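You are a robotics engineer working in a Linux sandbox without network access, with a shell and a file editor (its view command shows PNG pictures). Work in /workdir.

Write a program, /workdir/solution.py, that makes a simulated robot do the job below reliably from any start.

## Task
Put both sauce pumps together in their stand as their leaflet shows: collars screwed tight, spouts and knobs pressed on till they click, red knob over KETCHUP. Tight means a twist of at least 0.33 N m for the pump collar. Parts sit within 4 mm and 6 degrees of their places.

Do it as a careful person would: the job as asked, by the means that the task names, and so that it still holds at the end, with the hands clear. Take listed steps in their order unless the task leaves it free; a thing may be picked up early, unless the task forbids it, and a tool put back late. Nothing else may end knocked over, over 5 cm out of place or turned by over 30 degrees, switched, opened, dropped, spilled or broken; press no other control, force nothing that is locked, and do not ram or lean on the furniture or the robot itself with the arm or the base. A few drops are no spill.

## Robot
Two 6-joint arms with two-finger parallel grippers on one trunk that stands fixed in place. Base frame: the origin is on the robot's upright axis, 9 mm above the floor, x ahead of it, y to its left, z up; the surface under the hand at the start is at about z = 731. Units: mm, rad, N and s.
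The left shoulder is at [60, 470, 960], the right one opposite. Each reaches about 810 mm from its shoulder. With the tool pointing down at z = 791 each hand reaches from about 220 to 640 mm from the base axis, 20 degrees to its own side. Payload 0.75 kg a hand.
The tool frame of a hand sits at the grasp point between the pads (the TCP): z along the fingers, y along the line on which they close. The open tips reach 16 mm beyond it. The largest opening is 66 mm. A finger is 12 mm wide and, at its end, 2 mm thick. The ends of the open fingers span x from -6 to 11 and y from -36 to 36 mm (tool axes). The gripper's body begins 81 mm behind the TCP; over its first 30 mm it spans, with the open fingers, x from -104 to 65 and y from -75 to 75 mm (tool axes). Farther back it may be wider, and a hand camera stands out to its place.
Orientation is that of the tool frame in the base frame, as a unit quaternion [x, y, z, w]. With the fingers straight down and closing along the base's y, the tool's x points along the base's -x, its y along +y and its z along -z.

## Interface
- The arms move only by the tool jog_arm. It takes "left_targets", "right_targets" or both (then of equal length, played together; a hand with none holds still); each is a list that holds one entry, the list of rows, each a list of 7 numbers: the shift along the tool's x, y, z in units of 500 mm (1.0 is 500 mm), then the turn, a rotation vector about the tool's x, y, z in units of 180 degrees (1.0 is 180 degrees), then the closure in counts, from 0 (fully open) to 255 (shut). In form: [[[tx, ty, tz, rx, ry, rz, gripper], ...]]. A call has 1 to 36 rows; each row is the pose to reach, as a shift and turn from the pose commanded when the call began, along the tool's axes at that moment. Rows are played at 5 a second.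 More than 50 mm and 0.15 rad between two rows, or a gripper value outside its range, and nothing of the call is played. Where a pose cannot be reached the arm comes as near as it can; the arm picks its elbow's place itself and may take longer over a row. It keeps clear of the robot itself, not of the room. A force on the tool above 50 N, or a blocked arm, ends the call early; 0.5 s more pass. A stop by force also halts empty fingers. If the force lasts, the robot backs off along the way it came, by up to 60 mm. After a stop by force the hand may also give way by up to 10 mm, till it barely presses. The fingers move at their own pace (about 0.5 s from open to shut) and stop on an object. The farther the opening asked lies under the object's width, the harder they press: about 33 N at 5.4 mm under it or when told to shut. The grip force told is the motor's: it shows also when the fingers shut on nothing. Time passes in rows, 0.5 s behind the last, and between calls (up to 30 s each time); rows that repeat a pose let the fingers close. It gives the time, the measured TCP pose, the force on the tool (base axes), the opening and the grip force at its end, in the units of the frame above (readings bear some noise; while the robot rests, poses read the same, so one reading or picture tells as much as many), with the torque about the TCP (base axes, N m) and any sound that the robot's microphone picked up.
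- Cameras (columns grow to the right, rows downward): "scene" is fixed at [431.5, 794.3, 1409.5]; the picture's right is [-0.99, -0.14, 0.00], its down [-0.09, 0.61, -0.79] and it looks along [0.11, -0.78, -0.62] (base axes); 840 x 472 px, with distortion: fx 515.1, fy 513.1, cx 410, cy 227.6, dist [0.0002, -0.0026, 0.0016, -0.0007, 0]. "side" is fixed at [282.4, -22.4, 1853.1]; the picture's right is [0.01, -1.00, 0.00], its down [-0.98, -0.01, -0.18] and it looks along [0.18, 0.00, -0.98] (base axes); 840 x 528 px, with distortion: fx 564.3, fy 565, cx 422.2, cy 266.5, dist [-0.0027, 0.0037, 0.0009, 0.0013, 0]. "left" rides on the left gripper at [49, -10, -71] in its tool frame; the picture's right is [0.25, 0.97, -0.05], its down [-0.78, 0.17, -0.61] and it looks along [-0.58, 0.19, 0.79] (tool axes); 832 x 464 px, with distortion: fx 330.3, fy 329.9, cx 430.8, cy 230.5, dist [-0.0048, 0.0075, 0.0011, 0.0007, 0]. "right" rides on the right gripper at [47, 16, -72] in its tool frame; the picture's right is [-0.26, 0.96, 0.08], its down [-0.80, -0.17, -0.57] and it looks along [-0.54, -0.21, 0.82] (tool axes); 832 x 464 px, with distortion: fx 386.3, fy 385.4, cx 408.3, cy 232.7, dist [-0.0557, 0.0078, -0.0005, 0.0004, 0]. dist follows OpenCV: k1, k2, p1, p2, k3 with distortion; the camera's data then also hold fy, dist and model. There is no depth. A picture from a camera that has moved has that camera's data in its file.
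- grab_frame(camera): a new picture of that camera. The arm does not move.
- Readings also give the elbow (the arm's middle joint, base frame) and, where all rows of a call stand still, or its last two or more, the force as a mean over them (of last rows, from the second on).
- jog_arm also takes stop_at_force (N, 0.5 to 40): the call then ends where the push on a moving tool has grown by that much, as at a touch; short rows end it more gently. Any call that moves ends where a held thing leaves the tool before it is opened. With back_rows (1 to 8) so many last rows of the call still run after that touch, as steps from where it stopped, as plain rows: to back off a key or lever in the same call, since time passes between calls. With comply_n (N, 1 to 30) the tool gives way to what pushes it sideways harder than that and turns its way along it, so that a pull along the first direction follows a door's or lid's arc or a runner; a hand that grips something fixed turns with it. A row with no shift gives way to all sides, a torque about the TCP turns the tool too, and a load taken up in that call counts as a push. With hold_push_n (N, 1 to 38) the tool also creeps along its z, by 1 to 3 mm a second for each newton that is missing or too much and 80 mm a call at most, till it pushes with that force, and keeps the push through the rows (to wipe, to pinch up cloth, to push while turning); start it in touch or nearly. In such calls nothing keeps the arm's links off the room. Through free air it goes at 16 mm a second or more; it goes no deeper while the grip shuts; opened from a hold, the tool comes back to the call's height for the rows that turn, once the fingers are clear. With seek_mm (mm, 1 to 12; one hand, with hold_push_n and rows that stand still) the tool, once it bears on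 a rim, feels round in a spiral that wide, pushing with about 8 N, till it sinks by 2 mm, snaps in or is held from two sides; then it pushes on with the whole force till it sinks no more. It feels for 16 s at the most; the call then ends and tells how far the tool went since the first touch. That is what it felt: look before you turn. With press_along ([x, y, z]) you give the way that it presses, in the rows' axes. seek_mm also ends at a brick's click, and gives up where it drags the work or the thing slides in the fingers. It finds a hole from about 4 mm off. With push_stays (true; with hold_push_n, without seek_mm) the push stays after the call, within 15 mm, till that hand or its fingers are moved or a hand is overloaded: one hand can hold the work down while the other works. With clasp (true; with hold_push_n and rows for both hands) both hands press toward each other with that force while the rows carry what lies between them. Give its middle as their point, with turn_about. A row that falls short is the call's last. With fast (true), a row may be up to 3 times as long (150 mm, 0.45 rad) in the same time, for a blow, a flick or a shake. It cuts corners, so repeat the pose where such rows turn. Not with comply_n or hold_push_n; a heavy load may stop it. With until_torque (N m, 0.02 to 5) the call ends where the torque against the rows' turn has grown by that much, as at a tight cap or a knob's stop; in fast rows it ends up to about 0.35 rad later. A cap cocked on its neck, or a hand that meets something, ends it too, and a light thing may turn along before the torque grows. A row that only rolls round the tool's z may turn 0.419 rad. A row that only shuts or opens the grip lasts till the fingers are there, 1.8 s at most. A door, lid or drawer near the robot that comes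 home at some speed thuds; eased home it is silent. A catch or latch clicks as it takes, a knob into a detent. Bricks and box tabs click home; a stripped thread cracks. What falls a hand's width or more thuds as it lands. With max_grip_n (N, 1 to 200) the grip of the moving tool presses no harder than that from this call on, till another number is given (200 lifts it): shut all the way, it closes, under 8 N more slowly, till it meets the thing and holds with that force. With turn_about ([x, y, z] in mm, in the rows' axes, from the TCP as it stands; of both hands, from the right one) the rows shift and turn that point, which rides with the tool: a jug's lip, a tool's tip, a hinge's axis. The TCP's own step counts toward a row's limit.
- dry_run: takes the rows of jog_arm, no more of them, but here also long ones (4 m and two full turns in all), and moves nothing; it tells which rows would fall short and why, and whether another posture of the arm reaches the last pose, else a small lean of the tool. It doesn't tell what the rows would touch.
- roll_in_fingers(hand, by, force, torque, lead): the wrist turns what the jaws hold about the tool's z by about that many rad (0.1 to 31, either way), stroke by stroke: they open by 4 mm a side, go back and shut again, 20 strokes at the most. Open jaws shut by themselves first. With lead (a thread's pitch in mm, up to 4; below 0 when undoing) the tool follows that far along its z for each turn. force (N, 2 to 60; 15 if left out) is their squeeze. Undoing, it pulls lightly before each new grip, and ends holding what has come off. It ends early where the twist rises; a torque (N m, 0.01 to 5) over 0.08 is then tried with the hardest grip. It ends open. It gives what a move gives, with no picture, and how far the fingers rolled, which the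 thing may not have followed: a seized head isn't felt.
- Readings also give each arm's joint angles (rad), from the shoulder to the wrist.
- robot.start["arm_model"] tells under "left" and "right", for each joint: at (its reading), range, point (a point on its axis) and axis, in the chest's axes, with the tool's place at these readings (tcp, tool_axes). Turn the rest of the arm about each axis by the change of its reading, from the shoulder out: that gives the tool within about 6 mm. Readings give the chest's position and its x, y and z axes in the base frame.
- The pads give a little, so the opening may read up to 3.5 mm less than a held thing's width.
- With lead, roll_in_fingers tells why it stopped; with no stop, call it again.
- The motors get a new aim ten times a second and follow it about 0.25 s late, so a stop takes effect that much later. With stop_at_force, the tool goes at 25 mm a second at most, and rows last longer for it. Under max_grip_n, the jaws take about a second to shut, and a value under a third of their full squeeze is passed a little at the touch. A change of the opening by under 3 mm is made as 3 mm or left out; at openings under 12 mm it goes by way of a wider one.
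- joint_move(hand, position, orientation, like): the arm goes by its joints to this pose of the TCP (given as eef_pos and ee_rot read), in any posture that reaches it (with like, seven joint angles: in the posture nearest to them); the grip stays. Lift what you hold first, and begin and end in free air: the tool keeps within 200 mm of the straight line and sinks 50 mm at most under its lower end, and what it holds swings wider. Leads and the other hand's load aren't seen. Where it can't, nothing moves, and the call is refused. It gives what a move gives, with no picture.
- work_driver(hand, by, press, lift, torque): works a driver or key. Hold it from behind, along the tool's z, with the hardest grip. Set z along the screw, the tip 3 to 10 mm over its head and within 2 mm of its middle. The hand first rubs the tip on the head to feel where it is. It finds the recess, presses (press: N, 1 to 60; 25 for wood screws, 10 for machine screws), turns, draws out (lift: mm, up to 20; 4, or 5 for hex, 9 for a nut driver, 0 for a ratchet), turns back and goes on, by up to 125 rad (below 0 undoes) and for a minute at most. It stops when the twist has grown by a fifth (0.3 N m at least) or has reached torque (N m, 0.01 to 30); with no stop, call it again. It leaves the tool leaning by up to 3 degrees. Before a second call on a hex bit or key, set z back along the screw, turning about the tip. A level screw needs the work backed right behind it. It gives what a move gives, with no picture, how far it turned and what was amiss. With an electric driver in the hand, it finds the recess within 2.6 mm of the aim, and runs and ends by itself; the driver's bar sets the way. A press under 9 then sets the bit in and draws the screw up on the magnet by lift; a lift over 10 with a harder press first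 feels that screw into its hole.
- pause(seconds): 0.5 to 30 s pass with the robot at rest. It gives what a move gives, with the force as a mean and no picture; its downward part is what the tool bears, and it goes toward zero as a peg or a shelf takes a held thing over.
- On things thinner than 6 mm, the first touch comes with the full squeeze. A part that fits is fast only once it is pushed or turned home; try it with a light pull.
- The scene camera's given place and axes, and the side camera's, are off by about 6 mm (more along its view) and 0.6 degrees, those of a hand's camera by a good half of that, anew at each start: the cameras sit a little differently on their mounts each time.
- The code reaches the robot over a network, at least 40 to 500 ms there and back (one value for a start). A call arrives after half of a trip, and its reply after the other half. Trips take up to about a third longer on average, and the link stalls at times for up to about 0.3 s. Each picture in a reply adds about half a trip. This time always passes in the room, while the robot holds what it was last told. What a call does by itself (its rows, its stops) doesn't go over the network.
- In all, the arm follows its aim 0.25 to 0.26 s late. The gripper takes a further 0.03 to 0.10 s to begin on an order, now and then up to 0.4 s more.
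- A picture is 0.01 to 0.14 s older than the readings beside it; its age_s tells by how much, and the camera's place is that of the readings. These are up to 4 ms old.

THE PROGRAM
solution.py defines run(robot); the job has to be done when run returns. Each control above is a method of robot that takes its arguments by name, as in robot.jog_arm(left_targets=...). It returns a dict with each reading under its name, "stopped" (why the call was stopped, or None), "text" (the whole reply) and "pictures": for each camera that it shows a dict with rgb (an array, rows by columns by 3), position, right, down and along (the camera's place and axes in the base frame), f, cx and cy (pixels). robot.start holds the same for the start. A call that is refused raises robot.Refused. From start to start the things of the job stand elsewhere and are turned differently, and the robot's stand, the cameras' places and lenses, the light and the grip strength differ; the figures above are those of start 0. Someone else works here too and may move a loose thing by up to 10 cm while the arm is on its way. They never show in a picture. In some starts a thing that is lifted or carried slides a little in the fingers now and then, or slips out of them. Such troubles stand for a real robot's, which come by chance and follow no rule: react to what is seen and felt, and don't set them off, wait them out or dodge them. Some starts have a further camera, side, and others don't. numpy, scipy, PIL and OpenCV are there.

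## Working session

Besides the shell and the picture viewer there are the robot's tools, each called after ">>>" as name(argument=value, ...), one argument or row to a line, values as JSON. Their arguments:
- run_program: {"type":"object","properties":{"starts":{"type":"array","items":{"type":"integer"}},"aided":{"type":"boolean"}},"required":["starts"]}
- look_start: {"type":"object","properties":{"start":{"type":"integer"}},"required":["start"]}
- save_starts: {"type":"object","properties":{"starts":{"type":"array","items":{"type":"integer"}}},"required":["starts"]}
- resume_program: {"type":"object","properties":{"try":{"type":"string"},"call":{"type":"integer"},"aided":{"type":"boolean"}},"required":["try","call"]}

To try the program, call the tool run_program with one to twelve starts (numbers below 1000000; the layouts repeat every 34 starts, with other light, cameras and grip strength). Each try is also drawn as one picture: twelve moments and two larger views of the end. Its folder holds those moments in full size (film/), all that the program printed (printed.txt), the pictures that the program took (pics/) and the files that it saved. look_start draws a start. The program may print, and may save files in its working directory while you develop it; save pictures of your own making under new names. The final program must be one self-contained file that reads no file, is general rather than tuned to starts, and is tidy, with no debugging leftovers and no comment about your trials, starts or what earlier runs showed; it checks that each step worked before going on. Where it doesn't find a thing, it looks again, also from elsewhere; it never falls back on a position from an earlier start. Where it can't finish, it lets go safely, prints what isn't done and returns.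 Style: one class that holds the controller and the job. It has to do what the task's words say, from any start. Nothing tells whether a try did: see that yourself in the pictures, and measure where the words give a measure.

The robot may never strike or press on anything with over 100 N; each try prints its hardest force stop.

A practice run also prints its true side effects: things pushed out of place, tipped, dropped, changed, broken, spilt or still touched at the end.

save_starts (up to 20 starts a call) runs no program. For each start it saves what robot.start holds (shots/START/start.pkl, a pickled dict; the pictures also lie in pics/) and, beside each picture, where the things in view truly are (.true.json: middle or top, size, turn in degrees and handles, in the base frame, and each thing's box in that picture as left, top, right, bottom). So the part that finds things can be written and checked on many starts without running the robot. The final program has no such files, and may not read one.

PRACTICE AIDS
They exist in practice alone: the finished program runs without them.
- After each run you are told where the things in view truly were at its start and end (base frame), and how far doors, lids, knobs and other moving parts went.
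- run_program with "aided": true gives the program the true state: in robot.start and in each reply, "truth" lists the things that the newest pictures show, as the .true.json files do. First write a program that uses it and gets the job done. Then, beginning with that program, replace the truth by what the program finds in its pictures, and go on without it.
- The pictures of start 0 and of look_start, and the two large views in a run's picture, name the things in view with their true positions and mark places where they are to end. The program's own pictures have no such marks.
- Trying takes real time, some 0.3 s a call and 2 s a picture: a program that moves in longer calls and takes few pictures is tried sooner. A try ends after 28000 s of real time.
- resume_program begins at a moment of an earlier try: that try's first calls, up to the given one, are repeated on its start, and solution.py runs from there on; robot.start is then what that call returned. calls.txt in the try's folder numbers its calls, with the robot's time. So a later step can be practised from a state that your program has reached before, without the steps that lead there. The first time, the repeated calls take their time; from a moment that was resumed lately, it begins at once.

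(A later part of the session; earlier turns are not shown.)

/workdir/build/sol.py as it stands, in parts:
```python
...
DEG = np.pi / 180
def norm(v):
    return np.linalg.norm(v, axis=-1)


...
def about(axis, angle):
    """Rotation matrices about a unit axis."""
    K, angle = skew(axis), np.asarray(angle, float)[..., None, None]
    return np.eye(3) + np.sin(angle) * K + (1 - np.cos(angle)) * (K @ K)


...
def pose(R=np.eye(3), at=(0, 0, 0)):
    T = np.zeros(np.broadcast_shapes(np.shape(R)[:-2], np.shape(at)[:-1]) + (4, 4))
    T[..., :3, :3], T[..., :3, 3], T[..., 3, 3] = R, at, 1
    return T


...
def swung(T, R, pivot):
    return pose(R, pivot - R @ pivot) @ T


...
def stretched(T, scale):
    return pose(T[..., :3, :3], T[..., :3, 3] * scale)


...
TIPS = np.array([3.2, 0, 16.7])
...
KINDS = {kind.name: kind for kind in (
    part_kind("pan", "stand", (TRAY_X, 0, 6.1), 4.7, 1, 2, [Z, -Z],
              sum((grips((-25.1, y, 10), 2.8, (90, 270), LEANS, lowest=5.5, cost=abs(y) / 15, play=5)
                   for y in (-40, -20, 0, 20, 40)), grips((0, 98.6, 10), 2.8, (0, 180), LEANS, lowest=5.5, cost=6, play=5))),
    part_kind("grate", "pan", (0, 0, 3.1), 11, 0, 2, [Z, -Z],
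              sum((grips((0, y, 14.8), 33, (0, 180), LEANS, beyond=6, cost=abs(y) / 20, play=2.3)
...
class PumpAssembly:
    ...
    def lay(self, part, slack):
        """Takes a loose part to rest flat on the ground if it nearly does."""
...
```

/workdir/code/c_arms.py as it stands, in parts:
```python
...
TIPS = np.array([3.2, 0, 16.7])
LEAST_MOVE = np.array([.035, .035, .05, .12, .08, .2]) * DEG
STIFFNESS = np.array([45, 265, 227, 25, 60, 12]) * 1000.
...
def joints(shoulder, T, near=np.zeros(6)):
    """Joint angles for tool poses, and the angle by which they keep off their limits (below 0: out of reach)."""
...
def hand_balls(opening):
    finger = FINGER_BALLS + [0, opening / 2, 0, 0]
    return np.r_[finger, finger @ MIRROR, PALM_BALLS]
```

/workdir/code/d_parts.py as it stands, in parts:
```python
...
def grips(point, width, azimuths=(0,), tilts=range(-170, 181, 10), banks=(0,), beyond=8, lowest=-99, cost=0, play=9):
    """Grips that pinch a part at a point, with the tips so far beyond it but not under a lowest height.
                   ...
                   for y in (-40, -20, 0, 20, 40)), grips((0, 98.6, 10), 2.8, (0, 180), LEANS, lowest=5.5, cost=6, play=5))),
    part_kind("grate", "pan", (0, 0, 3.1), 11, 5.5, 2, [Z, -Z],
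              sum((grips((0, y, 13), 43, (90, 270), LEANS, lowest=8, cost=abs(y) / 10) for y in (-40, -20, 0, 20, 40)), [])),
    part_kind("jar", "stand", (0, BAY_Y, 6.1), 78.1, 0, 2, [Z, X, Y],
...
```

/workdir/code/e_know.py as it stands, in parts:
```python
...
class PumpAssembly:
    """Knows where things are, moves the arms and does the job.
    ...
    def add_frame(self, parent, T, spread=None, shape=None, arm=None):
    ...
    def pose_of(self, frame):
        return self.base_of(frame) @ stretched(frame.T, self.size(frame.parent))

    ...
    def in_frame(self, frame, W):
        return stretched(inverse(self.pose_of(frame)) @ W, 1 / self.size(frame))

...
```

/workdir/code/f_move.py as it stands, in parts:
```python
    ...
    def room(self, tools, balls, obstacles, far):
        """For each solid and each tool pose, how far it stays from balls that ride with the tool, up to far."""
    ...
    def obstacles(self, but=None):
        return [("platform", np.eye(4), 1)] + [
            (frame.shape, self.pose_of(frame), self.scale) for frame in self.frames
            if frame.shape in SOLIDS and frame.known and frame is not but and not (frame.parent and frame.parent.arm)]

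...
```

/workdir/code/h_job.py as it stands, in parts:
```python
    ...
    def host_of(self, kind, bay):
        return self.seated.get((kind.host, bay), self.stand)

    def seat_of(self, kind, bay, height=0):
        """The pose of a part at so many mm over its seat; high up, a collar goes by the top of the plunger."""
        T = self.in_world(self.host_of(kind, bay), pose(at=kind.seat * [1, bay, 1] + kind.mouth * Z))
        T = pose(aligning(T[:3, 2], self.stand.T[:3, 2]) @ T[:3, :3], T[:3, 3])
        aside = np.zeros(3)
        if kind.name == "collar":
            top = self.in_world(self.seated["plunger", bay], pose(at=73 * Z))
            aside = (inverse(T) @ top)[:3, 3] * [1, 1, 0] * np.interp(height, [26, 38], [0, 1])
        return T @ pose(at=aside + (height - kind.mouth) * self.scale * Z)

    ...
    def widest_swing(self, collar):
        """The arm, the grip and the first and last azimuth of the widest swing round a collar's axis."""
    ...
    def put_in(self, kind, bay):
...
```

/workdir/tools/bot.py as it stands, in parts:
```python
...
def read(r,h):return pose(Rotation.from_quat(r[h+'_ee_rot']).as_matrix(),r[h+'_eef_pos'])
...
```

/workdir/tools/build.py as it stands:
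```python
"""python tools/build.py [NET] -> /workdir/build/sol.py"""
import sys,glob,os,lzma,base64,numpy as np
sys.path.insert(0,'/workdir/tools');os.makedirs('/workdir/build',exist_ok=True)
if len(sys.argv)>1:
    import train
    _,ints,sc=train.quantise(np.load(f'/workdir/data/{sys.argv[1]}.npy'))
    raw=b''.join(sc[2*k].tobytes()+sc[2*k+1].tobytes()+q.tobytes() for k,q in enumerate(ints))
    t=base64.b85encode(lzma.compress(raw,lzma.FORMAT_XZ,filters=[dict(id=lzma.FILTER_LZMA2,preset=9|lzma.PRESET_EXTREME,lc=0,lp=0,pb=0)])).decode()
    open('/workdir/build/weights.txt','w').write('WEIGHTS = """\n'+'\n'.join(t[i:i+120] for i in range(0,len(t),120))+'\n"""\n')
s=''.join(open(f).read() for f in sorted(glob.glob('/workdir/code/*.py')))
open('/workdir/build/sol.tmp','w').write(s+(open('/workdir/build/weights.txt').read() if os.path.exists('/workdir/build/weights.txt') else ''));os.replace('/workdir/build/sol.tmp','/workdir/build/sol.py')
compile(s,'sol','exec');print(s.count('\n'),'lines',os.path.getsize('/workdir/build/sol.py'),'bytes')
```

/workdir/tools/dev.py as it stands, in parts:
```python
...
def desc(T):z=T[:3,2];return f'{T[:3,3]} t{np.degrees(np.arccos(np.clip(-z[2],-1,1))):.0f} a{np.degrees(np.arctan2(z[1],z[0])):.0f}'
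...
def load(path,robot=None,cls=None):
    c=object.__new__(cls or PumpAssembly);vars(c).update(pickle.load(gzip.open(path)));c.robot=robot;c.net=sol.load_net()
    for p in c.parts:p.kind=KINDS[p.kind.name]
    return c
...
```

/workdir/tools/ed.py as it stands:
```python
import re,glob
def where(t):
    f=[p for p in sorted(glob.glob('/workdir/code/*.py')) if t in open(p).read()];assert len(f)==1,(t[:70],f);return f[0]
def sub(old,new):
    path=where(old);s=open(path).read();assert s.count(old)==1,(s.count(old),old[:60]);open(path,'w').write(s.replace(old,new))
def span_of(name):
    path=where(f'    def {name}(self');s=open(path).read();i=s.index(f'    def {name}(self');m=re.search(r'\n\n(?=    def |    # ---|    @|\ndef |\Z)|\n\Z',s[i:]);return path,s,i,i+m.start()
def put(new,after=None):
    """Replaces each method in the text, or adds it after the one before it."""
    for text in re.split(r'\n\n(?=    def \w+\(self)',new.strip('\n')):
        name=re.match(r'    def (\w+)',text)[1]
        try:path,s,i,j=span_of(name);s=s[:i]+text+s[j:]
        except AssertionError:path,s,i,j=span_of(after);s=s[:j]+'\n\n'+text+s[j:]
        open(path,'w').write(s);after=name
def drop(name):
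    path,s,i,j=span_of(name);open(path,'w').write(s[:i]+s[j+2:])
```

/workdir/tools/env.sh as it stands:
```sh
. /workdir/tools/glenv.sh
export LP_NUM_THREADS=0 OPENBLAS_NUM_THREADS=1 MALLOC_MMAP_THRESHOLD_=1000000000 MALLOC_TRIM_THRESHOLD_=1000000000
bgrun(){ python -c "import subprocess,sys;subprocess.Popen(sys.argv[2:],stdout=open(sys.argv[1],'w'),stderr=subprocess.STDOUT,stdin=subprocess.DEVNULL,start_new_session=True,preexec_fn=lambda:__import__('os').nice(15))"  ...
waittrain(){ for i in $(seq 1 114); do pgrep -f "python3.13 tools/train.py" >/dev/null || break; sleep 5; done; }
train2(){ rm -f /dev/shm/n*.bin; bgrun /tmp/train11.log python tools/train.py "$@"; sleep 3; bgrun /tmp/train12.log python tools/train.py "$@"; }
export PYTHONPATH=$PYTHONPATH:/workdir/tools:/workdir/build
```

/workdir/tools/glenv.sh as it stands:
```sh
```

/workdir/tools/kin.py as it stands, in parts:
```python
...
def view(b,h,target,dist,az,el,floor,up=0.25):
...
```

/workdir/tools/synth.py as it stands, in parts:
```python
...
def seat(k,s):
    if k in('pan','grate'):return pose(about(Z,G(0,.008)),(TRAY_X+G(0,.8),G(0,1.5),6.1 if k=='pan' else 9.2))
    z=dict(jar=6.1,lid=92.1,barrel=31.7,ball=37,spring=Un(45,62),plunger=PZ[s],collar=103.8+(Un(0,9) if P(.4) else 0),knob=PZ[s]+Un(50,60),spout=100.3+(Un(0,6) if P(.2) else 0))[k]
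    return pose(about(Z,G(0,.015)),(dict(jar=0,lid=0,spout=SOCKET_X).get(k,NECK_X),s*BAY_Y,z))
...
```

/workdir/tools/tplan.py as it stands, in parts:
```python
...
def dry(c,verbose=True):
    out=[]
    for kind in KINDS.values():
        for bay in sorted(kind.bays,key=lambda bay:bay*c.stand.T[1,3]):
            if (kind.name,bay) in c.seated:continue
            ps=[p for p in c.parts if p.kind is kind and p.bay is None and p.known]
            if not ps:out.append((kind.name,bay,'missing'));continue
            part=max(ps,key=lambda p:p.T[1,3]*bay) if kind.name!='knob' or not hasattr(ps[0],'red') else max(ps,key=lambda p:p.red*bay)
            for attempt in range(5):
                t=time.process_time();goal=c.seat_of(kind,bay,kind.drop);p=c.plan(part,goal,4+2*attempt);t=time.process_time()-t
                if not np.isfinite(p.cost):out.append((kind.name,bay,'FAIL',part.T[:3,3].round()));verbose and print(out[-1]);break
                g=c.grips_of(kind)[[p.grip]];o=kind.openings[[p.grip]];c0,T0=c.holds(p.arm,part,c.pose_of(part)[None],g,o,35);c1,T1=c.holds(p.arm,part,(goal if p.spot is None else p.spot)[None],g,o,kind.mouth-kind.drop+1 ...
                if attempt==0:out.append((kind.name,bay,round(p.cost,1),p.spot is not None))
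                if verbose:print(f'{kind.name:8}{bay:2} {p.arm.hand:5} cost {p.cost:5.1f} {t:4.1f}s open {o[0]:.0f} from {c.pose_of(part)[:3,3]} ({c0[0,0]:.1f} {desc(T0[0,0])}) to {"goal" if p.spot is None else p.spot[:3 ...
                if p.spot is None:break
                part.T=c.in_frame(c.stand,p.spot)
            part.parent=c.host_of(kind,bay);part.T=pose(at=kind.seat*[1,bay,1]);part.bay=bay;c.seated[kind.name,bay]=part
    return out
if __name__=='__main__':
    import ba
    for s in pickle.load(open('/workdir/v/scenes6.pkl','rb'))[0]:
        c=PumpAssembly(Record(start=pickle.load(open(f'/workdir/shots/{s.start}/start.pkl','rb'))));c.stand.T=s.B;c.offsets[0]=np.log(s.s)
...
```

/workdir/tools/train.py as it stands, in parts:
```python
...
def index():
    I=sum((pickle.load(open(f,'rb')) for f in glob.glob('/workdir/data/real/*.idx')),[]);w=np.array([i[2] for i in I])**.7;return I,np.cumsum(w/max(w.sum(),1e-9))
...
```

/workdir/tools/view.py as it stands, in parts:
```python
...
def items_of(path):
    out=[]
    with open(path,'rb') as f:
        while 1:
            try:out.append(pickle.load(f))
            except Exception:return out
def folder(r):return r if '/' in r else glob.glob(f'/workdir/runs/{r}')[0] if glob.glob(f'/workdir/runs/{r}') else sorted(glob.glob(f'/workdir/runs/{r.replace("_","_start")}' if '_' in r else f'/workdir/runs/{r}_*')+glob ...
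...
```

```bash
cd /workdir && . tools/env.sh && cat > tools/tswing.py <<'E'
import dev,tplan,time,sys
from dev import *
c=load(sorted(glob.glob(f'runs/015_start3/state_*put_in.pkl'))[0])
for p in c.parts:p.known=True
for kind in KINDS.values():
    for bay,p in zip(kind.bays,[p for p in c.parts if p.kind is kind]):
        if kind.name in('knob','spout'):continue
        p.parent=c.host_of(kind,bay);p.T=pose(at=kind.seat*[1,bay,1]);c.seated[kind.name,bay]=p
for x,y,bay in eval(sys.argv[1]):
    c.stand.T[:2,3]=x,y;collar=c.seated['collar',bay];axis=pose(at=c.pose_of(collar)[:3,3]);arm=c.arms[int(axis[1,3]<0)];print(x,y,bay,arm.hand,norm(axis[:2,3]-arm.shoulder[:2]))
    for tilt in range(30,96,5):
        grip=stretched(grips((0,0,15),0,tilts=[tilt],beyond=8,play=0)[0][0],c.scale)@pose(at=-TIPS)
        az=np.arctan2(*(axis[:3,3]-arm.shoulder)[1::-1])+np.arange(72,-73,-4)*DEG;tools=axis@pose(about(Z,az))@grip
        q,m=joints(arm.shoulder,tools,9*np.eye(6)[4]);room=c.room(tools,hand_balls(60*c.scale),c.obstacles(collar),9).min(0)
        print(tilt,''.join('.' if a<0 else 'x' if r<2 else str(min(int(abs(b)*10),9)) for a,r,b in zip(m,room,q[:,4])))
E
python tools/tswing.py "[(630,-54,1),(630,0,1),(590,-43,1),(550,-54,1)]"; python - <<'E'
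import pickle
m=pickle.load(open('/workdir/shots/0/start.pkl','rb'))['arm_model']['left']
print([(j['range']) for j in m['joints']] if 'joints' in m else m)
E
```

```text
630 -54 1 right 748.3869972468962
30 .....................................
35 .....................................
40 .....................................
45 .....................................
50 ..............xxx555566..............
55 ............xxxxxx3334556............
60 ...........xxxxxxx11234456...........
65 ...........xxxxxxxx0123456...........
70 ...........xxxxxxxxx223456...........
75 ...........xxxxxxxxxxx4456...........
80 ...........xxxxxxxxxxxx566...........
85 ............xxxxxxxxxxxxx............
90 .............xxxx...xxxx.............
95 ................x...x................
630 0 1 left 719.2955549197827
30 .....................................
35 .....................................
40 .............98877777889.............
45 ...........877665555566778...........
50 .........9876554433344556xxx.........
55 .........876544322222344xxxx.........
60 ........876554321101123xxxxxx........
65 ........8765543211011xxxxxxxx........
70 ........876654332xxxxxxxxxxxx........
75 ........8876554xxxxxxxxxxxxxx........
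80 .........87766xxxxxxxxxxxxxx.........
85 .........xxxxxxxx...xxxxxxxx.........
90 ..........xxxxxxx...xxxxxxx..........
95 ...........xxxxxx...xxxxxx...........
590 -43 1 left 714.2007966921715
30 .....................................
35 .................999.................
40 ............9887777777889............
45 ..........987665555555667xx..........
50 .........877654433333445xxxx.........
55 ........987654332212233xxxxxx........
60 ........87655432100012xxxxxxx........
65 ........876554321111xxxxxxxxx........
70 ........87665443xxxxxxxxxxxxx........
75 ........887665xxxxxxxxxxxxxxx........
80 ........9877xxxxxxxxxxxxxxxxx........
85 .........xxxxxxxx...xxxxxxxx.........
90 ..........xxxxxxx...xxxxxxx..........
95 ...........xxxxxx...xxxxxx...........
550 -54 1 right 687.6967843995317
30 ............9999999999999............
35 .........xx99887777777889999.........
40 ........xxx877666555666778899........
45 ......xxxxxxxxxxxx4444556778999......
50 ......xxxxxxxxxxxx2233445677899......
55 .....xxxxxxxxxxxxxx1123445678999.....
60 .....xxxxxxxxxxxxxx0123445678999.....
65 .....xxxxxxxxxxxxxxx233455678999.....
70 .....xxxxxxxxxxxxxxxx44556778999.....
75 ......xxxxxxxxxxxxxxxxx56778899......
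80 ......xxxxxxxxxxx...xxxx7788999......
85 .......xxxxxxxxxx...xxxxxxxxxx.......
90 .......xxxxxxxxxx...xxxxxxxxxx.......
95 ........xxxxxxxxx...xxxxxxxxx........
{'at': [0.73234, 0.23056, 0.0, 1.4399, 0.00105, 1.49348, 0.72693], 'range': [[-3.05433, 3.05433], [-1.81514, 1.22173], [0.0, 0.0], [0.03491, 3.10669], [-3.05433, 3.05433], [-1.8326, 2.19911], [-3.05433, 3.05433]], 'point': [[60.0, 470.0, -48.1], [60.0, 470.0, 0.0], [60.0, 470.0, 0.0], [154.1, 385.4, 278.5], [302.1, 252.4, 258.6], [376.1, 185.8, 248.6], [374.3, 187.3, 143.9]], 'axis': [[0.0, 0.0, -1.0], [0.6686, 0.7436, 0.0], [0.0, 0.0, 0.0], [0.6686, 0.7436, 0.0], [-0.7399, 0.6653, 0.0995], [0.6685, 0.7437, -0.0011], [0.0174, -0.0142, 0.9997]], 'slides': [False, False, False, False, False, False, False], 'tcp': [372.7, 188.7, 48.9], 'tool_axes': [[-0.9999, 0.0043, 0.0166], [0.0046, 0.9999, 0.0141], [-0.0166, 0.0142, -0.9998]]}
```

```bash
cd /workdir && . tools/env.sh && python - <<'E'
from ed import *
sub('''        return T @ pose(at=aside + (height - kind.mouth) * self.scale * Z)''','''        T = T @ pose(at=aside + (height - kind.mouth) * self.scale * Z)
        return T @ swung(np.eye(4), about(Y, -20 * DEG), -21.5 * self.scale * X) if kind.name == "grate" else T''')
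sub('''"""The pose of a part at so many mm over its seat; high up, a collar goes by the top of the plunger."""''','''"""The pose of a part on its way in, so many mm over its seat.

        High up, a collar goes by the top of the plunger. The grate leans, to leave room for a finger at the stand's wall.
        """''')
sub('(0, 0, 3.1), 11, 5.5,','(0, 0, 3.1), 11, 6,')
sub('lowest=8, cost=abs(y) / 10)','lowest=8, cost=abs(y) / 10, play=5)')
s=open('code/h_job.py').read().replace('np.eye(6)[4]','BENT');open('code/h_job.py','w').write(s)
sub('LEAST_MOVE = ','BENT = np.array([0, 0, 0, 0, 9, 0])\nLEAST_MOVE = ')
s=open('tools/tplan.py').read()
s=s.replace("part.bay=bay;c.seated[kind.name,bay]=part\n","""part.bay=bay;c.seated[kind.name,bay]=part
            if kind.name=='collar':
                try:w=c.widest_swing(part);out.append(('sw',bay,f'{w.arm.hand[0]}{desc(w.grip).split()[1]}/{(w.first-w.last)/DEG:.0f}'))
                except RuntimeError:out.append(('sw',bay,'FAIL'))
""")
s=s[:s.index("if __name__")];open('tools/tplan.py','w').write(s)
E
cat > tools/tdry.py <<'E'
import dev,tplan,time,sys,view
from dev import *
def scene(n):
    k=view.items_of(f'boot/b{n}/looks.pkl' if os.path.exists(f'boot/b{n}') else f'boot/{n}/looks.pkl')[-1]
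    c=PumpAssembly(Record(start=pickle.load(open(f'/workdir/shots/{n}/start.pkl','rb'))));st=[f for f in k['frames'] if f[0]=='stand'][0];c.stand.T=st[1];c.offsets[0]=np.log(st[2])
    for kind in KINDS.values():
        fs=[f for f in k['frames'] if f[0]==kind.name]
        for i,_ in enumerate(kind.bays):
            part=c.add_frame(c.stand,c.in_frame(c.stand,fs[i][1]) if i<len(fs) else pose(at=(-230,len(c.parts)*60%500-250,-8))@kind.rests[0],np.zeros(6),kind.name);part.kind,part.bay=kind,None;c.parts.append(part);c.lay(part,1)
    return c
if __name__=='__main__':
  for r in sys.argv[1:]:
    c=load(sorted(glob.glob(f'{view.folder(r)}/state_*put_in.pkl'))[0]) if '_' in r else scene(r)
    for p in c.parts:
        if not p.known:p.known=True;p.T=pose(at=(-220,0,-8))
    print(r,c.stand.T[:2,3].round(),' '.join(f'{o[0]}{o[1]:+}:{o[2]}{"*" if len(o)>3 and o[3] is True else ""}' for o in tplan.dry(c,len(sys.argv)==2) if len(o)<4 or o[2]=='FAIL' or o[2]>14 or o[3]),flush=True)
E
python tools/build.py; ls boot | head -3; ls boot | wc -l;  (python tools/tdry.py $(seq 0 16) > /tmp/o1 2>&1 & python tools/tdry.py $(seq 17 33) > /tmp/o2 2>&1; wait; cat /tmp/o1 /tmp/o2)
```

```text
1574 lines 412543 bytes
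runs_006_start3
runs_006_start6
runs_010_start10
57
Traceback (most recent call last):
  File "/workdir/tools/tdry.py", line 13, in <module>
    c=load(sorted(glob.glob(f'{view.folder(r)}/state_*put_in.pkl'))[0]) if '_' in r else scene(r)
                                                                                         ~~~~~^^^
  File "/workdir/tools/tdry.py", line 4, in scene
    k=view.items_of(f'boot/b{n}/looks.pkl' if os.path.exists(f'boot/b{n}') else f'boot/{n}/looks.pkl')[-1]
      ~~~~~~~~~~~~~^^^^^^^^^^^^^^^^^^^^^^^^^^^^^^^^^^^^^^^^^^^^^^^^^^^^^^^^^^^^^^^^^^^^^^^^^^^^^^^^^^^
  File "/workdir/tools/view.py", line 9, in items_of
    with open(path,'rb') as f:
         ~~~~^^^^^^^^^^^
FileNotFoundError: [Errno 2] No such file or directory: 'boot/0/looks.pkl'
Traceback (most recent call last):
  File "/workdir/tools/tdry.py", line 13, in <module>
    c=load(sorted(glob.glob(f'{view.folder(r)}/state_*put_in.pkl'))[0]) if '_' in r else scene(r)
                                                                                         ~~~~~^^^
  File "/workdir/tools/tdry.py", line 4, in scene
    k=view.items_of(f'boot/b{n}/looks.pkl' if os.path.exists(f'boot/b{n}') else f'boot/{n}/looks.pkl')[-1]
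      ~~~~~~~~~~~~~^^^^^^^^^^^^^^^^^^^^^^^^^^^^^^^^^^^^^^^^^^^^^^^^^^^^^^^^^^^^^^^^^^^^^^^^^^^^^^^^^^^
  File "/workdir/tools/view.py", line 9, in items_of
    with open(path,'rb') as f:
         ~~~~^^^^^^^^^^^
FileNotFoundError: [Errno 2] No such file or directory: 'boot/17/looks.pkl'
```

```bash
cd /workdir && . tools/env.sh && ls boot | tail -2; sed -i "s|f'boot/b{n}/looks.pkl' if os.path.exists(f'boot/b{n}') else f'boot/{n}/looks.pkl'|f'boot/shots_{n}/looks.pkl'|" tools/tdry.py;  (python tools/tdry.py $(seq 0 16) > /tmp/o1 2>&1 & python tools/tdry.py $(seq 17 33) > /tmp/o2 2>&1; wait; cat /tmp/o1 /tmp/o2)
```

```text
shots_8
shots_9
0 [591. -36.] lid+1:10.8* sw+1:l55/64 sw-1:r40/80 spout+1:23.5*
1 [590. -53.] pan+0:14.2 lid+1:9.8* sw+1:l45/52 sw-1:r45/92 spout+1:22.2*
2 [ 558. -126.] pan+0:16.4* jar+1:10.4* lid+1:10.6* sw+1:r30/76 sw-1:r20/108 spout+1:FAIL spout-1:FAIL
3 [630. -22.] jar+1:11.1* lid+1:10.5* lid-1:11.1* plunger+1:FAIL sw+1:l50/48 sw-1:r45/68 spout+1:FAIL spout-1:FAIL
4 [562. -42.] lid+1:8.8* sw+1:l45/68 sw-1:r45/96 spout-1:FAIL
5 [ 565. -139.] jar+1:8.9* lid-1:7.8* sw+1:r35/96 sw-1:r20/140 spout+1:14.4 spout-1:FAIL
6 [568. -32.] lid-1:8.3* sw+1:l40/64 sw-1:r40/92 spout-1:FAIL
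7 [592. -12.] lid-1:10.0* spring-1:FAIL sw+1:l45/68 sw-1:r45/80 spout+1:22.5*
8 [602. -22.] lid+1:10.9* lid-1:8.7* sw+1:l45/60 sw-1:r45/76 spout-1:FAIL
9 [ 560. -130.] jar+1:9.9* lid+1:8.9* sw+1:r35/88 sw-1:r25/116 spout+1:FAIL spout-1:FAIL
10 [608.  -0.] lid+1:9.3* sw+1:l45/64 sw-1:r45/64 spout+1:FAIL spout-1:FAIL
11 [561.   1.] pan+0:17.5 lid-1:9.0* lid+1:8.6* sw-1:r45/88 sw+1:l45/84 spout-1:FAIL spout+1:21.9*
12 [548.  13.] ball-1:FAIL sw-1:r40/80 sw+1:l40/88 spout-1:FAIL
13 [558. -51.] sw+1:l40/64 sw-1:r25/96 spout+1:21.8* spout-1:FAIL
14 [553. -53.] lid+1:8.7* lid-1:8.2* sw+1:r35/60 sw-1:r45/104 spout-1:FAIL
15 [ 598. -118.] pan+0:15.6* jar+1:12.8* lid+1:10.7* sw+1:r35/60 sw-1:r25/104 knob+1:5.9* spout+1:FAIL spout-1:FAIL
16 [568.  59.] spring+1:6.5* sw-1:r50/60 sw+1:l25/96 spout+1:21.5*
17 [594. -68.] lid-1:9.9* sw+1:l50/44 sw-1:r40/92 spout+1:FAIL spout-1:14.1
18 [579. -20.] sw+1:l45/68 sw-1:r40/84
19 [546.  41.] lid-1:9.5* sw-1:r40/72 sw+1:l25/124 spout-1:FAIL
20 [582. -83.] jar+1:10.0* lid+1:10.5* sw+1:r35/44 sw-1:r25/96
21 [592. -19.] sw+1:l45/68 sw-1:r45/72 spout+1:FAIL spout-1:FAIL
22 [582. -36.] lid+1:9.4* sw+1:l45/64 sw-1:r40/88 spout+1:FAIL spout-1:FAIL
23 [548. -23.] lid+1:9.1* sw+1:l45/80 sw-1:r40/88 spout+1:FAIL spout-1:FAIL
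24 [560. -10.] sw+1:l40/72 sw-1:r40/88 spout+1:FAIL spout-1:FAIL
25 [562.  29.] sw-1:r40/72 sw+1:l25/92 spout-1:FAIL
26 [557. -43.] pan+0:14.7 lid+1:8.9* sw+1:l45/64 sw-1:r45/100 spout+1:22.3*
27 [548. -95.] lid+1:8.5* sw+1:r35/76 sw-1:r20/108 spout+1:22.2* spout-1:FAIL
28 [588.  -6.] lid-1:9.5* sw+1:l40/68 sw-1:r40/76 spout-1:FAIL
29 [543.  82.] sw-1:l35/68 sw+1:l20/104
Traceback (most recent call last):
  File "/workdir/tools/tdry.py", line 13, in <module>
    c=load(sorted(glob.glob(f'{view.folder(r)}/state_*put_in.pkl'))[0]) if '_' in r else scene(r)
                                                                                         ~~~~~^^^
  File "/workdir/tools/tdry.py", line 4, in scene
    k=view.items_of(f'boot/shots_{n}/looks.pkl')[-1]
      ~~~~~~~~~~~~~^^^^^^^^^^^^^^^^^^^^^^^^^^^^^
  File "/workdir/tools/view.py", line 9, in items_of
    with open(path,'rb') as f:
         ~~~~^^^^^^^^^^^
FileNotFoundError: [Errno 2] No such file or directory: 'boot/shots_30/looks.pkl'
```

>>> run_program(
  starts=[18,29,4,20],
  aided=true,
)

```text
start 18: the program ran to its end; ended at 311 s after 218 calls; force stops 0; side effects: none; picture: runs/016_start18/film.png
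truly, at the start (base frame, mm): drip pan middle [419.0, 215.0, 753.0], turned 90.0 degrees; drip grate middle [454.0, -286.0, 754.0], turned 93.0 degrees; pump barrel middle [405.0, 50.0, 792.0], turned 167.0 degrees; valve ball middle [557.0, 274.0, 754.0], turned -92.0 degrees; pump spring middle [580.0, -222.0, 770.0], turned 112.0 degrees; pump plunger middle [575.0, 152.0, 782.0], turned -77.0 degrees; sauce jar middle [648.0, 191.0, 791.0], turned 103.0 degrees; pump lid middle [626.0, 305.0, 758.0], turned 23.0 degrees; pump barrel middle [406.0, -46.0, 792.0], turned 161.0 degrees; valve ball middle [519.0, -269.0, 754.0], turned -118.0 degrees; pump spring middle [576.0, -410.0, 770.0], turned 117.0 degrees; pump plunger middle [531.0, 292.0, 782.0], turned -95.0 degrees; sauce jar middle [666.0, -192.0, 791.0], turned 112.0 degrees; pump lid middle [677.0, -327.0, 758.0], turned -106.0 degrees; pump collar middle [497.0, 143.0, 759.0], turned 26.0 degrees; pump spout middle [494.0, 339.0, 753.0], turned -122.0 degrees
truly, at the end (base frame, mm): drip pan middle [488.0, -25.0, 761.0], turned 94.0 degrees; drip grate middle [488.0, -25.0, 766.0], turned 94.0 degrees; pump barrel middle [405.0, 50.0, 792.0], turned 167.0 degrees; valve ball middle [557.0, 274.0, 754.0], turned -92.0 degrees; pump spring middle [580.0, -222.0, 770.0], turned 112.0 degrees; pump plunger middle [575.0, 152.0, 782.0], turned -77.0 degrees; sauce jar middle [576.0, 31.0, 799.0], turned 94.0 degrees; pump lid middle [575.0, 31.0, 850.0], turned -86.0 degrees; pump barrel middle [406.0, -46.0, 792.0], turned 161.0 degrees; valve ball middle [519.0, -269.0, 754.0], turned -118.0 degrees; pump spring middle [576.0, -410.0, 770.0], turned 117.0 degrees; pump plunger middle [531.0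, 292.0, 782.0], turned -95.0 degrees; sauce jar middle [582.0, -73.0, 799.0], turned 94.0 degrees; pump lid middle [677.0, -327.0, 758.0], turned -106.0 degrees; pump collar middle [497.0, 143.0, 759.0], turned 26.0 degrees; pump spout middle [494.0, 339.0, 753.0], turned -122.0 degrees
lid: the left arm was stopped: stopped in row 5 (left hand): the held thing left the tool;
lid: the way to the lid is blocked
lid: the way to the lid is blocked
lid: the way to the lid is blocked
lid: the way to the lid is blocked
lid: the way to the lid is blocked
lid: the way to the lid is blocked
lid: the way to the lid is blocked
lid: the way to the lid is blocked
, line 87, in run
    else:c.run()
         ~~~~~^^
  File "/workdir/build/sol.py", line 1564, in run
    self.put_in(kind, bay)
    ~~~~~~~~~~~^^^^^^^^^^^
  File "/workdir/tools/dev.py", line 64, in g
    try:r=f(c,*a,**k)
          ~^^^^^^^^^^
  File "/workdir/build/sol.py", line 1552, in put_in
    raise RuntimeError(f"a {kind.name} could not be put in")
RuntimeError: a lid could not be put in

calls 218 time 311 cpu 41 seated 5

start 29: the program ran to its end; ended at 1020 s after 625 calls; force stops 0; side effects: sp collar k is still touched; picture: runs/016_start29/film.png
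truly, at the start (base frame, mm): drip pan middle [360.0, 248.0, 752.0], turned 92.0 degrees; drip grate middle [387.0, -37.0, 748.0], turned 100.0 degrees; pump barrel middle [509.0, 244.0, 790.0], turned 96.0 degrees; valve ball middle [397.0, 423.0, 753.0], turned -111.0 degrees; pump spring middle [431.0, 253.0, 769.0], turned 12.0 degrees; pump plunger middle [496.0, 328.0, 780.0], turned 48.0 degrees; sauce jar middle [598.0, 261.0, 788.0], turned 113.0 degrees; pump lid middle [578.0, 375.0, 757.0], turned -73.0 degrees; pump barrel middle [538.0, -84.0, 790.0], turned 50.0 degrees; valve ball middle [569.0, -184.0, 753.0], turned 176.0 degrees; pump spring middle [422.0, -205.0, 769.0], turned 180.0 degrees; pump plunger middle [421.0, -270.0, 780.0], turned 56.0 degrees; sauce jar middle [637.0, -113.0, 788.0], turned 76.0 degrees; pump lid middle [643.0, -238.0, 757.0], turned -29.0 degrees; pump collar middle [374.0, 110.0, 758.0], turned 20.0 degrees; pump spout middle [471.0, 430.0, 772.0], turned -85.0 degrees
truly, at the end (base frame, mm): drip pan middle [455.0, 74.0, 759.0], turned 95.0 degrees; drip grate middle [453.0, 74.0, 764.0], turned 95.0 degrees; pump barrel middle [558.0, 132.0, 822.0], turned 79.0 degrees; valve ball middle [558.0, 132.0, 791.0], turned -132.0 degrees; pump spring middle [558.0, 132.0, 808.0], turned 22.0 degrees; pump plunger middle [558.0, 132.0, 893.0], turned 42.0 degrees; sauce jar middle [540.0, 131.0, 796.0], turned 95.0 degrees; pump lid middle [541.0, 131.0, 845.0], turned -85.0 degrees; pump barrel middle [563.0, 30.0, 822.0], turned -31.0 degrees; valve ball middle [563.0, 31.0, 791.0], turned -131.0 degrees; pump spring middle [563.0, 31.0, 808.0], turned -136.0 degrees; pump plunger middle [571.0, 30.0, 876.0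], turned 66.0 degrees; sauce jar middle [546.0, 30.0, 796.0], turned 94.0 degrees; pump lid middle [547.0, 29.0, 845.0], turned -86.0 degrees; pump collar middle [567.0, 28.0, 902.0], turned -60.0 degrees; pump spout middle [471.0, 430.0, 772.0], turned -85.0 degrees
grate: the grate has moved
spring: the way to the spring is blocked
collar: the collar does not go in
collar: the collar does not go in
collar: the collar does not go in
collar: the collar does not go in
collar: the collar does not go in
ine 87, in run
    else:c.run()
         ~~~~~^^
  File "/workdir/build/sol.py", line 1564, in run
    self.put_in(kind, bay)
    ~~~~~~~~~~~^^^^^^^^^^^
  File "/workdir/tools/dev.py", line 64, in g
    try:r=f(c,*a,**k)
          ~^^^^^^^^^^
  File "/workdir/build/sol.py", line 1552, in put_in
    raise RuntimeError(f"a {kind.name} could not be put in")
RuntimeError: a collar could not be put in

calls 625 time 1020 cpu 100 seated 14

start 4: the program ran to its end; ended at 2435 s after 1082 calls; force stops 3, the hardest at 58 N; side effects: sp knob k is still touched; picture: runs/016_start4/film.png
truly, at the start (base frame, mm): drip pan middle [400.0, 256.0, 755.0], turned 115.0 degrees; drip grate middle [391.0, -350.0, 756.0], turned 78.0 degrees; pump barrel middle [545.0, 125.0, 793.0], turned 13.0 degrees; valve ball middle [535.0, 240.0, 756.0], turned 150.0 degrees; pump spring middle [469.0, 137.0, 772.0], turned 71.0 degrees; pump plunger middle [415.0, 112.0, 783.0], turned -51.0 degrees; sauce jar middle [625.0, 162.0, 792.0], turned -57.0 degrees; pump lid middle [625.0, 287.0, 760.0], turned 94.0 degrees; pump barrel middle [541.0, -208.0, 793.0], turned -113.0 degrees; valve ball middle [561.0, -257.0, 756.0], turned -86.0 degrees; pump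 spring middle [589.0, -316.0, 772.0], turned 111.0 degrees; pump plunger middle [401.0, 53.0, 783.0], turned -151.0 degrees; sauce jar middle [635.0, -250.0, 792.0], turned -108.0 degrees; pump lid middle [619.0, -418.0, 760.0], turned -15.0 degrees; pump collar middle [392.0, -73.0, 761.0], turned 145.0 degrees; pump spout middle [500.0, 325.0, 755.0], turned -145.0 degrees
truly, at the end (base frame, mm): drip pan middle [440.0, 13.0, 762.0], turned 62.0 degrees; drip grate middle [438.0, 13.0, 767.0], turned 62.0 degrees; pump barrel middle [584.0, 29.0, 829.0], turned 76.0 degrees; valve ball middle [578.0, 29.0, 798.0], turned 159.0 degrees; pump spring middle [582.0, 29.0, 816.0], turned -145.0 degrees; pump plunger middle [600.0, 27.0, 894.0], turned 31.0 degrees; sauce jar middle [546.0, 19.0, 799.0], turned -118.0 degrees; pump lid middle [593.0, 11.0, 852.0], turned 15.0 degrees; pump barrel middle [510.0, -78.0, 826.0], turned -110.0 degrees; valve ball middle [510.0, -78.0, 794.0], turned -70.0 degrees; pump spring middle [510.0, -78.0, 812.0], turned 83.0 degrees; pump plunger middle [543.0, -34.0, 850.0], turned 160.0 degrees; sauce jar middle [495.0, -70.0, 799.0], turned -118.0 degrees; pump lid middle [495.0, -69.0, 849.0], turned -118.0 degrees; pump collar middle [591.0, 28.0, 865.0], turned 121.0 degrees; pump spout middle [501.0, 326.0, 755.0], turned -145.0 degrees
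lid: the way to the lid is blocked
spring: the spring does not go in
knob: the knob does not go in
knob: the knob does not click
knob: the right arm was stopped: stopped in row 6 (right hand): the force on the tool pass
knob: the knob does not click
knob: the right arm was stopped: stopped in row 9 (right hand): the force on the tool pass
knob: the knob does not click
knob: the right arm was stopped: stopped in row 8 (right hand): the force on the tool pass
knob: the knob does not click
 line 87, in run
    else:c.run()
         ~~~~~^^
  File "/workdir/build/sol.py", line 1564, in run
    self.put_in(kind, bay)
    ~~~~~~~~~~~^^^^^^^^^^^
  File "/workdir/tools/dev.py", line 64, in g
    try:r=f(c,*a,**k)
          ~^^^^^^^^^^
  File "/workdir/build/sol.py", line 1552, in put_in
    raise RuntimeError(f"a {kind.name} could not be put in")
RuntimeError: a knob could not be put in

calls 1082 time 2434 cpu 151 seated 16

start 20: the program ran to its end; ended at 956 s after 645 calls; force stops 0; side effects: sp collar k is still touched; picture: runs/016_start20/film.png
truly, at the start (base frame, mm): drip pan middle [456.0, 218.0, 755.0], turned 90.0 degrees; drip grate middle [414.0, -325.0, 756.0], turned 80.0 degrees; pump barrel middle [577.0, 87.0, 794.0], turned -135.0 degrees; valve ball middle [471.0, 81.0, 756.0], turned 137.0 degrees; pump spring middle [584.0, 236.0, 772.0], turned -96.0 degrees; pump plunger middle [433.0, 42.0, 784.0], turned 57.0 degrees; sauce jar middle [655.0, 121.0, 793.0], turned 176.0 degrees; pump lid middle [683.0, 238.0, 760.0], turned -86.0 degrees; pump barrel middle [548.0, -250.0, 794.0], turned -137.0 degrees; valve ball middle [599.0, -474.0, 756.0], turned 175.0 degrees; pump spring middle [416.0, -165.0, 772.0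], turned -171.0 degrees; pump plunger middle [447.0, -440.0, 784.0], turned -152.0 degrees; sauce jar middle [641.0, -275.0, 793.0], turned 62.0 degrees; pump lid middle [630.0, -392.0, 760.0], turned -103.0 degrees; pump collar middle [521.0, 94.0, 761.0], turned 67.0 degrees; pump spout middle [572.0, 282.0, 776.0], turned -95.0 degrees
truly, at the end (base frame, mm): drip pan middle [491.0, -77.0, 763.0], turned -95.0 degrees; drip grate middle [491.0, -78.0, 768.0], turned 85.0 degrees; pump barrel middle [604.0, -32.0, 827.0], turned -158.0 degrees; valve ball middle [604.0, -32.0, 795.0], turned 119.0 degrees; pump spring middle [604.0, -33.0, 813.0], turned -153.0 degrees; pump plunger middle [604.0, -33.0, 891.0], turned 66.0 degrees; sauce jar middle [586.0, -31.0, 800.0], turned 83.0 degrees; pump lid middle [586.0, -30.0, 851.0], turned -97.0 degrees; pump barrel middle [593.0, -139.0, 827.0], turned -125.0 degrees; valve ball middle [593.0, -139.0, 795.0], turned -135.0 degrees; pump spring middle [593.0, -140.0, 813.0], turned 165.0 degrees; pump plunger middle [591.0, -141.0, 897.0], turned -90.0 degrees; sauce jar middle [576.0, -137.0, 801.0], turned 85.0 degrees; pump lid middle [577.0, -137.0, 851.0], turned -95.0 degrees; pump collar middle [603.0, -32.0, 864.0], turned -173.0 degrees; pump spout middle [572.0, 282.0, 776.0], turned -95.0 degrees
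d/sol.py", line 1006, in drive
    stopped = self.play(arm, links(arm.shoulder, np.r_[aims, aims[-1:]])[3], **options)
  File "/workdir/build/sol.py", line 992, in play
    raise RuntimeError(f"the {arm.hand} arm was stopped: {reply['stopped']}")
RuntimeError: the right arm was stopped: stopped in row 14 (right hand): the torque grew by the amount asked; the commanded pose is now the measured one

calls 645 time 956 cpu 98 seated 15
```

View /workdir/runs/016_start4/film.png

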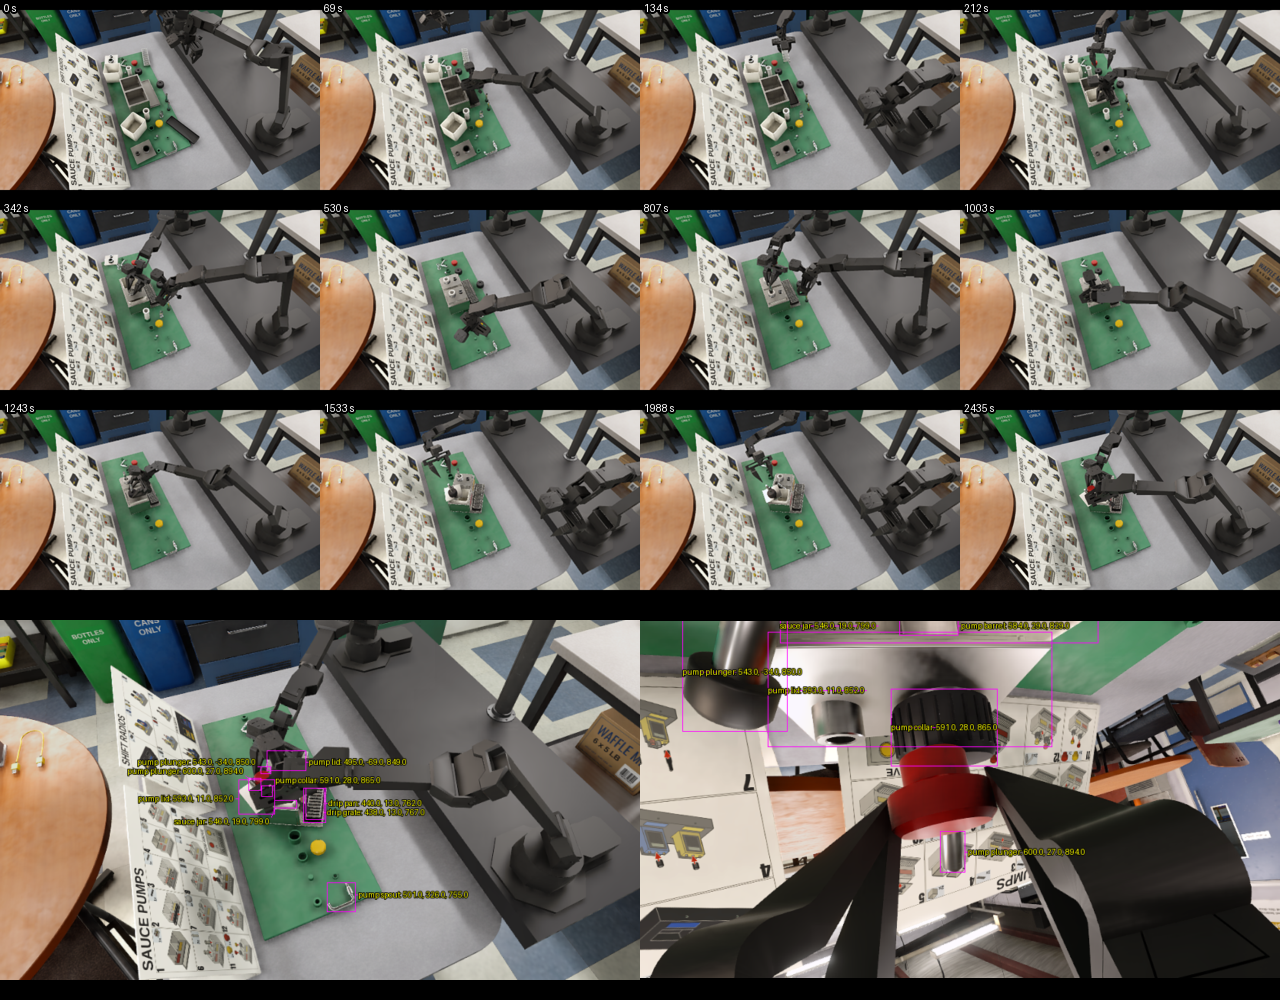

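```bash
cd /workdir; grep -n -A60 " screw" runs/016_start20/trace.txt | cut -c1-200 | grep -v "open_to\|swing right" | head -50; grep -h "  -> \[" runs/016_start20/trace.txt
```

```text
1096: 539  727.4  screw collar#36
1097- 539  727.4   widest_swing collar#36
1098- 539  727.4    -> {arm=right grip=[-1.5  0.  21.2] t40 a0 first=1.12 last=0.08}
1099- 539  727.4   park left
1100- 541  737.0    travel left [ 358.   440.6 1092.1] t22 a-5 err [ 0.4 -0.1 -0.8] 
1101- 542  739.2   travel right [600.7 -48.5 907.8] t40 a64 err [-0.1  0.6 -0.1] 
1102- 543  739.2   look right stand 0.68 spo32:0.33 col36:0.82 (0.3s)
1103- 543  739.2     trace right arr(4, 4, 4)
1104- 543  739.2      -> ([ 0.6  0.9  0.8  0.5  0.9 -0.7],[ 0.6  1.   0.7  0.5  0.9 -0.7],[ 0.6  1.   0.7  0.5  0.9 -0.7],[ 0.6  1.   0.7  0.5  0.9 -0.7])
1105- 544  741.3    glide right [605.3 -39.9 879.6] t40 a64 err [ 1.3 -1.  -0.1] [0.1 0.  0.1] F [-5.6 -4.3  1.1] Mz 0.03 w 58.1
1106- 544  741.3     trace right arr(1, 4, 4)
1107- 544  741.3      -> ([ 0.6  1.   0.7  0.5  0.9 -0.7])
1108- 545  742.3    glide right [605.3 -39.9 879.6] t40 a64 err [ 0.5 -0.3 -0.8] [-0.2  0.1  0. ] F [ 6.   4.2 -2.3] Mz -0.04 w 58.1
1111- 546  744.1    trace right ([605.4 -40.  878.8] t40 a64,[605.4 -40.  878.8] t40 a63,[605.3 -40.  878.8] t40 a61,[605.3 -40.  878.8] t40 a58,[605.2 -39.9 878.8] t40 a54,[605.1 -39.9 878.8] t40 a51
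1112- 546  744.1     -> ([ 0.6  1.   0.7  0.4  0.9 -0.7],[ 0.6  1.   0.7  0.4  0.8 -0.7],[ 0.6  1.   0.8  0.4  0.8 -0.7],[ 0.6  1.   0.8  0.4  0.8 -0.6],[ 0.6  0.9  0.8  0.3  0.7 -0.5],[ 0.6  0.9  0.8
1113- 547  748.7    -> (False,-59.85,0.10,[ -9.5 -10.5   3.2])
1116- 548  750.6    trace right ([603.5 -38.5 878.3] t40 a5,[603.5 -38.7 878.3] t40 a8,[603.5 -38.8 878.3] t40 a12,[603.6 -39.  878.3] t40 a17,[603.6 -39.3 878.3] t40 a24,[603.7 -39.6 878.3] t40 a31)
1117- 548  750.6     -> ([ 0.8  1.1  0.6 -0.5  1.   0.9],[ 0.8  1.   0.6 -0.5  1.   0.8],[ 0.8  1.   0.7 -0.5  0.9  0.8],[ 0.8  1.   0.8 -0.4  0.8  0.6],[ 0.7  0.9  0.8 -0.3  0.7  0.5],[ 0.7  0.9  0.9
1118- 549  754.0    -> (False,60.04,-0.10,[-12.5  -9.    0.2])
1119- 550  754.0   look right stand 0.47 lid28:0.18 spo32:0.45 col36:0.77 (0.5s)
1120- 550  754.0     trace right arr(1, 4, 4)
1121- 550  754.0      -> ([ 0.6  1.   0.7  0.5  0.9 -0.7])
1122- 551  755.8    glide right [604.5 -40.2 878.9] t40 a64 err [-1.3 -0.1 -0.8] [-0.1  0.3  0.1] F [ 7.   5.2 -3.4] Mz -0.06 w 58.1
1123- 551  755.8     trace right arr(1, 4, 4)
1124- 551  755.8      -> ([ 0.6  1.   0.7  0.5  0.9 -0.7])
1125- 552  756.8    glide right [604.5 -40.2 878.9] t40 a64 err [ 0.9  0.6 -1.8] [ 0.3 -0.2 -0.3] F [1.6 0.1 0.2] Mz 0.02 w 58.1
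1126- 552  756.8     trace right arr(1, 4, 4)
1127- 552  756.8      -> ([ 0.6  1.   0.7  0.5  0.9 -0.7])
1128- 553  757.8    glide right [604.5 -40.2 878.9] t40 a64 err [-1.6  0.1  0.2] [-0.   0.2  0.2] F [ 1.7  2.4 -3.5] Mz -0.03 w 58.1
1129- 553  757.8     trace right arr(1, 4, 4)
1130- 553  757.8      -> ([ 0.6  1.   0.7  0.5  0.9 -0.7])
1131- 554  758.9    glide right [604.5 -40.2 878.9] t40 a64 err [-0.3 -0.1  0.9] [-0.1 -0.   0.1] F [-10.   -7.1   0.5] Mz 0.09 w 58.1
1134- 555  760.1    trace right ([604.5 -39.8 879.9] t40 a64,[604.5 -39.8 879.9] t40 a63,[604.4 -39.8 879.9] t40 a61,[604.4 -39.7 879.9] t40 a58,[604.3 -39.7 879.9] t40 a55,[604.3 -39.6 879.9] t40 a51
1135- 555  760.1     -> ([ 0.6  1.   0.7  0.5  0.9 -0.7],[ 0.6  1.   0.7  0.4  0.8 -0.7],[ 0.6  1.   0.8  0.4  0.8 -0.7],[ 0.6  1.   0.8  0.4  0.8 -0.6],[ 0.6  0.9  0.8  0.3  0.7 -0.5],[ 0.6  0.9  0.8
1136- 556  764.7    -> (False,-60.36,0.10,[-10.8 -10.6   3.1])
1139- 557  766.8    trace right ([603.7 -38.8 879.6] t40 a5,[603.7 -38.9 879.6] t40 a8,[603.7 -39.  879.6] t40 a12,[603.7 -39.1 879.6] t40 a17,[603.7 -39.3 879.6] t40 a23,[603.8 -39.4 879.6] t40 a30)
1140- 557  766.8     -> ([ 0.8  1.1  0.5 -0.5  1.   0.9],[ 0.8  1.   0.6 -0.5  1.   0.8],[ 0.8  1.   0.7 -0.5  0.9  0.8],[ 0.8  1.   0.8 -0.4  0.8  0.6],[ 0.7  0.9  0.8 -0.3  0.7  0.5],[ 0.7  0.9  0.9
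1141- 558  770.2    -> (False,60.00,-0.07,[-12.1  -7.2   0.7])
1142- 559  770.2   look right stand 0.51 lid28:0.25 spo32:0.52 plu33:0.58 col36:0.80 (0.5s)
1143- 559  770.2     trace right arr(1, 4, 4)
1144- 559  770.2      -> ([ 0.6  1.   0.7  0.5  0.9 -0.7])
1145- 560  772.0    glide right [605.1 -40.3 878.6] t40 a64 err [-0.6  0.4 -0.7] [0.  0.1 0.1] F [-1.7 -0.7  2. ] Mz -0.02 w 58.1
1148- 561  773.2    trace right ([605.2 -40.1 878.1] t40 a64,[605.2 -40.1 878.1] t40 a63,[605.1 -40.1 878.1] t40 a61,[605.1 -40.1 878.1] t40 a58,[605.  -40.  878.1] t40 a55,[605.  -40.  878.1] t40 a51
1149- 561  773.2     -> ([ 0.6  1.   0.7  0.5  0.9 -0.7],[ 0.6  1.   0.7  0.4  0.8 -0.7],[ 0.6  1.   0.8  0.4  0.8 -0.7],[ 0.6  1.   0.8  0.4  0.8 -0.6],[ 0.6  0.9  0.8  0.3  0.7 -0.5],[ 0.6  0.9  0.8
1150- 562  777.8    -> (False,-59.84,0.13,[-3.4 -4.3  3.3])
1153- 563  779.5    trace right ([604.2 -39.  877.9] t40 a6,[604.2 -39.1 877.9] t40 a8,[604.2 -39.2 877.9] t40 a12,[604.2 -39.4 877.9] t40 a18,[604.2 -39.5 877.9] t40 a24,[604.3 -39.7 877.9] t40 a31)
1154- 563  779.5     -> ([ 0.8  1.1  0.6 -0.5  1.   0.9],[ 0.8  1.   0.6 -0.5  0.9  0.8],[ 0.8  1.   0.7 -0.5  0.9  0.8],[ 0.7  1.   0.8 -0.4  0.8  0.6],[ 0.7  0.9  0.8 -0.3  0.7  0.5],[ 0.7  0.9  0.9
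1155- 564  782.9    -> (False,59.87,-0.05,[-12.8  -7.9   0.2])
1156- 565  782.9   look right stand 0.47 lid28:0.16 spo32:0.40 col36:0.82 (0.5s)
--
  44   70.8    -> [ 1.1  1.6  0.3  1.1 -1.3  0.1]
  68  106.2    -> [-0.4 -3.   0.2 -1.6 -0.7  0.8]
 107  167.2    -> [-0.   0.4  0.1  0.4  1.3  1.9]
 143  210.4    -> [0.1 0.2 0.6 0.7 0.1 1.8]
 211  308.2    -> [ 0.  -0.2  0.4  0.7 -0.4  0.6]
 241  341.2    -> [ 0.3 -0.3  1.   0.2 -0.5  0.7]
 277  388.7    -> [ 0.3  0.  -0.   0.  -0.4 -0.5]
 303  424.9    -> [-0.3 -0.5 -0.3  0.4 -0.6 -0.2]
 337  468.2    -> [0. 0. 0. 0. 0. 0.]
 367  506.5    -> [0. 0. 0. 0. 0. 0.]
 397  546.8    -> [0. 0. 0. 0. 0. 0.]
 428  586.8    -> [0. 0. 0. 0. 0. 0.]
 457  626.1    -> [1.6 1.1 0.2 0.4 1.6 5.2]
 484  659.4    -> [-0.1  1.7 -0.1 -0.2  0.4  0.8]
 539  727.4    -> [ 0.1  0.3  1.1  0.  -0.7  1.6]
```

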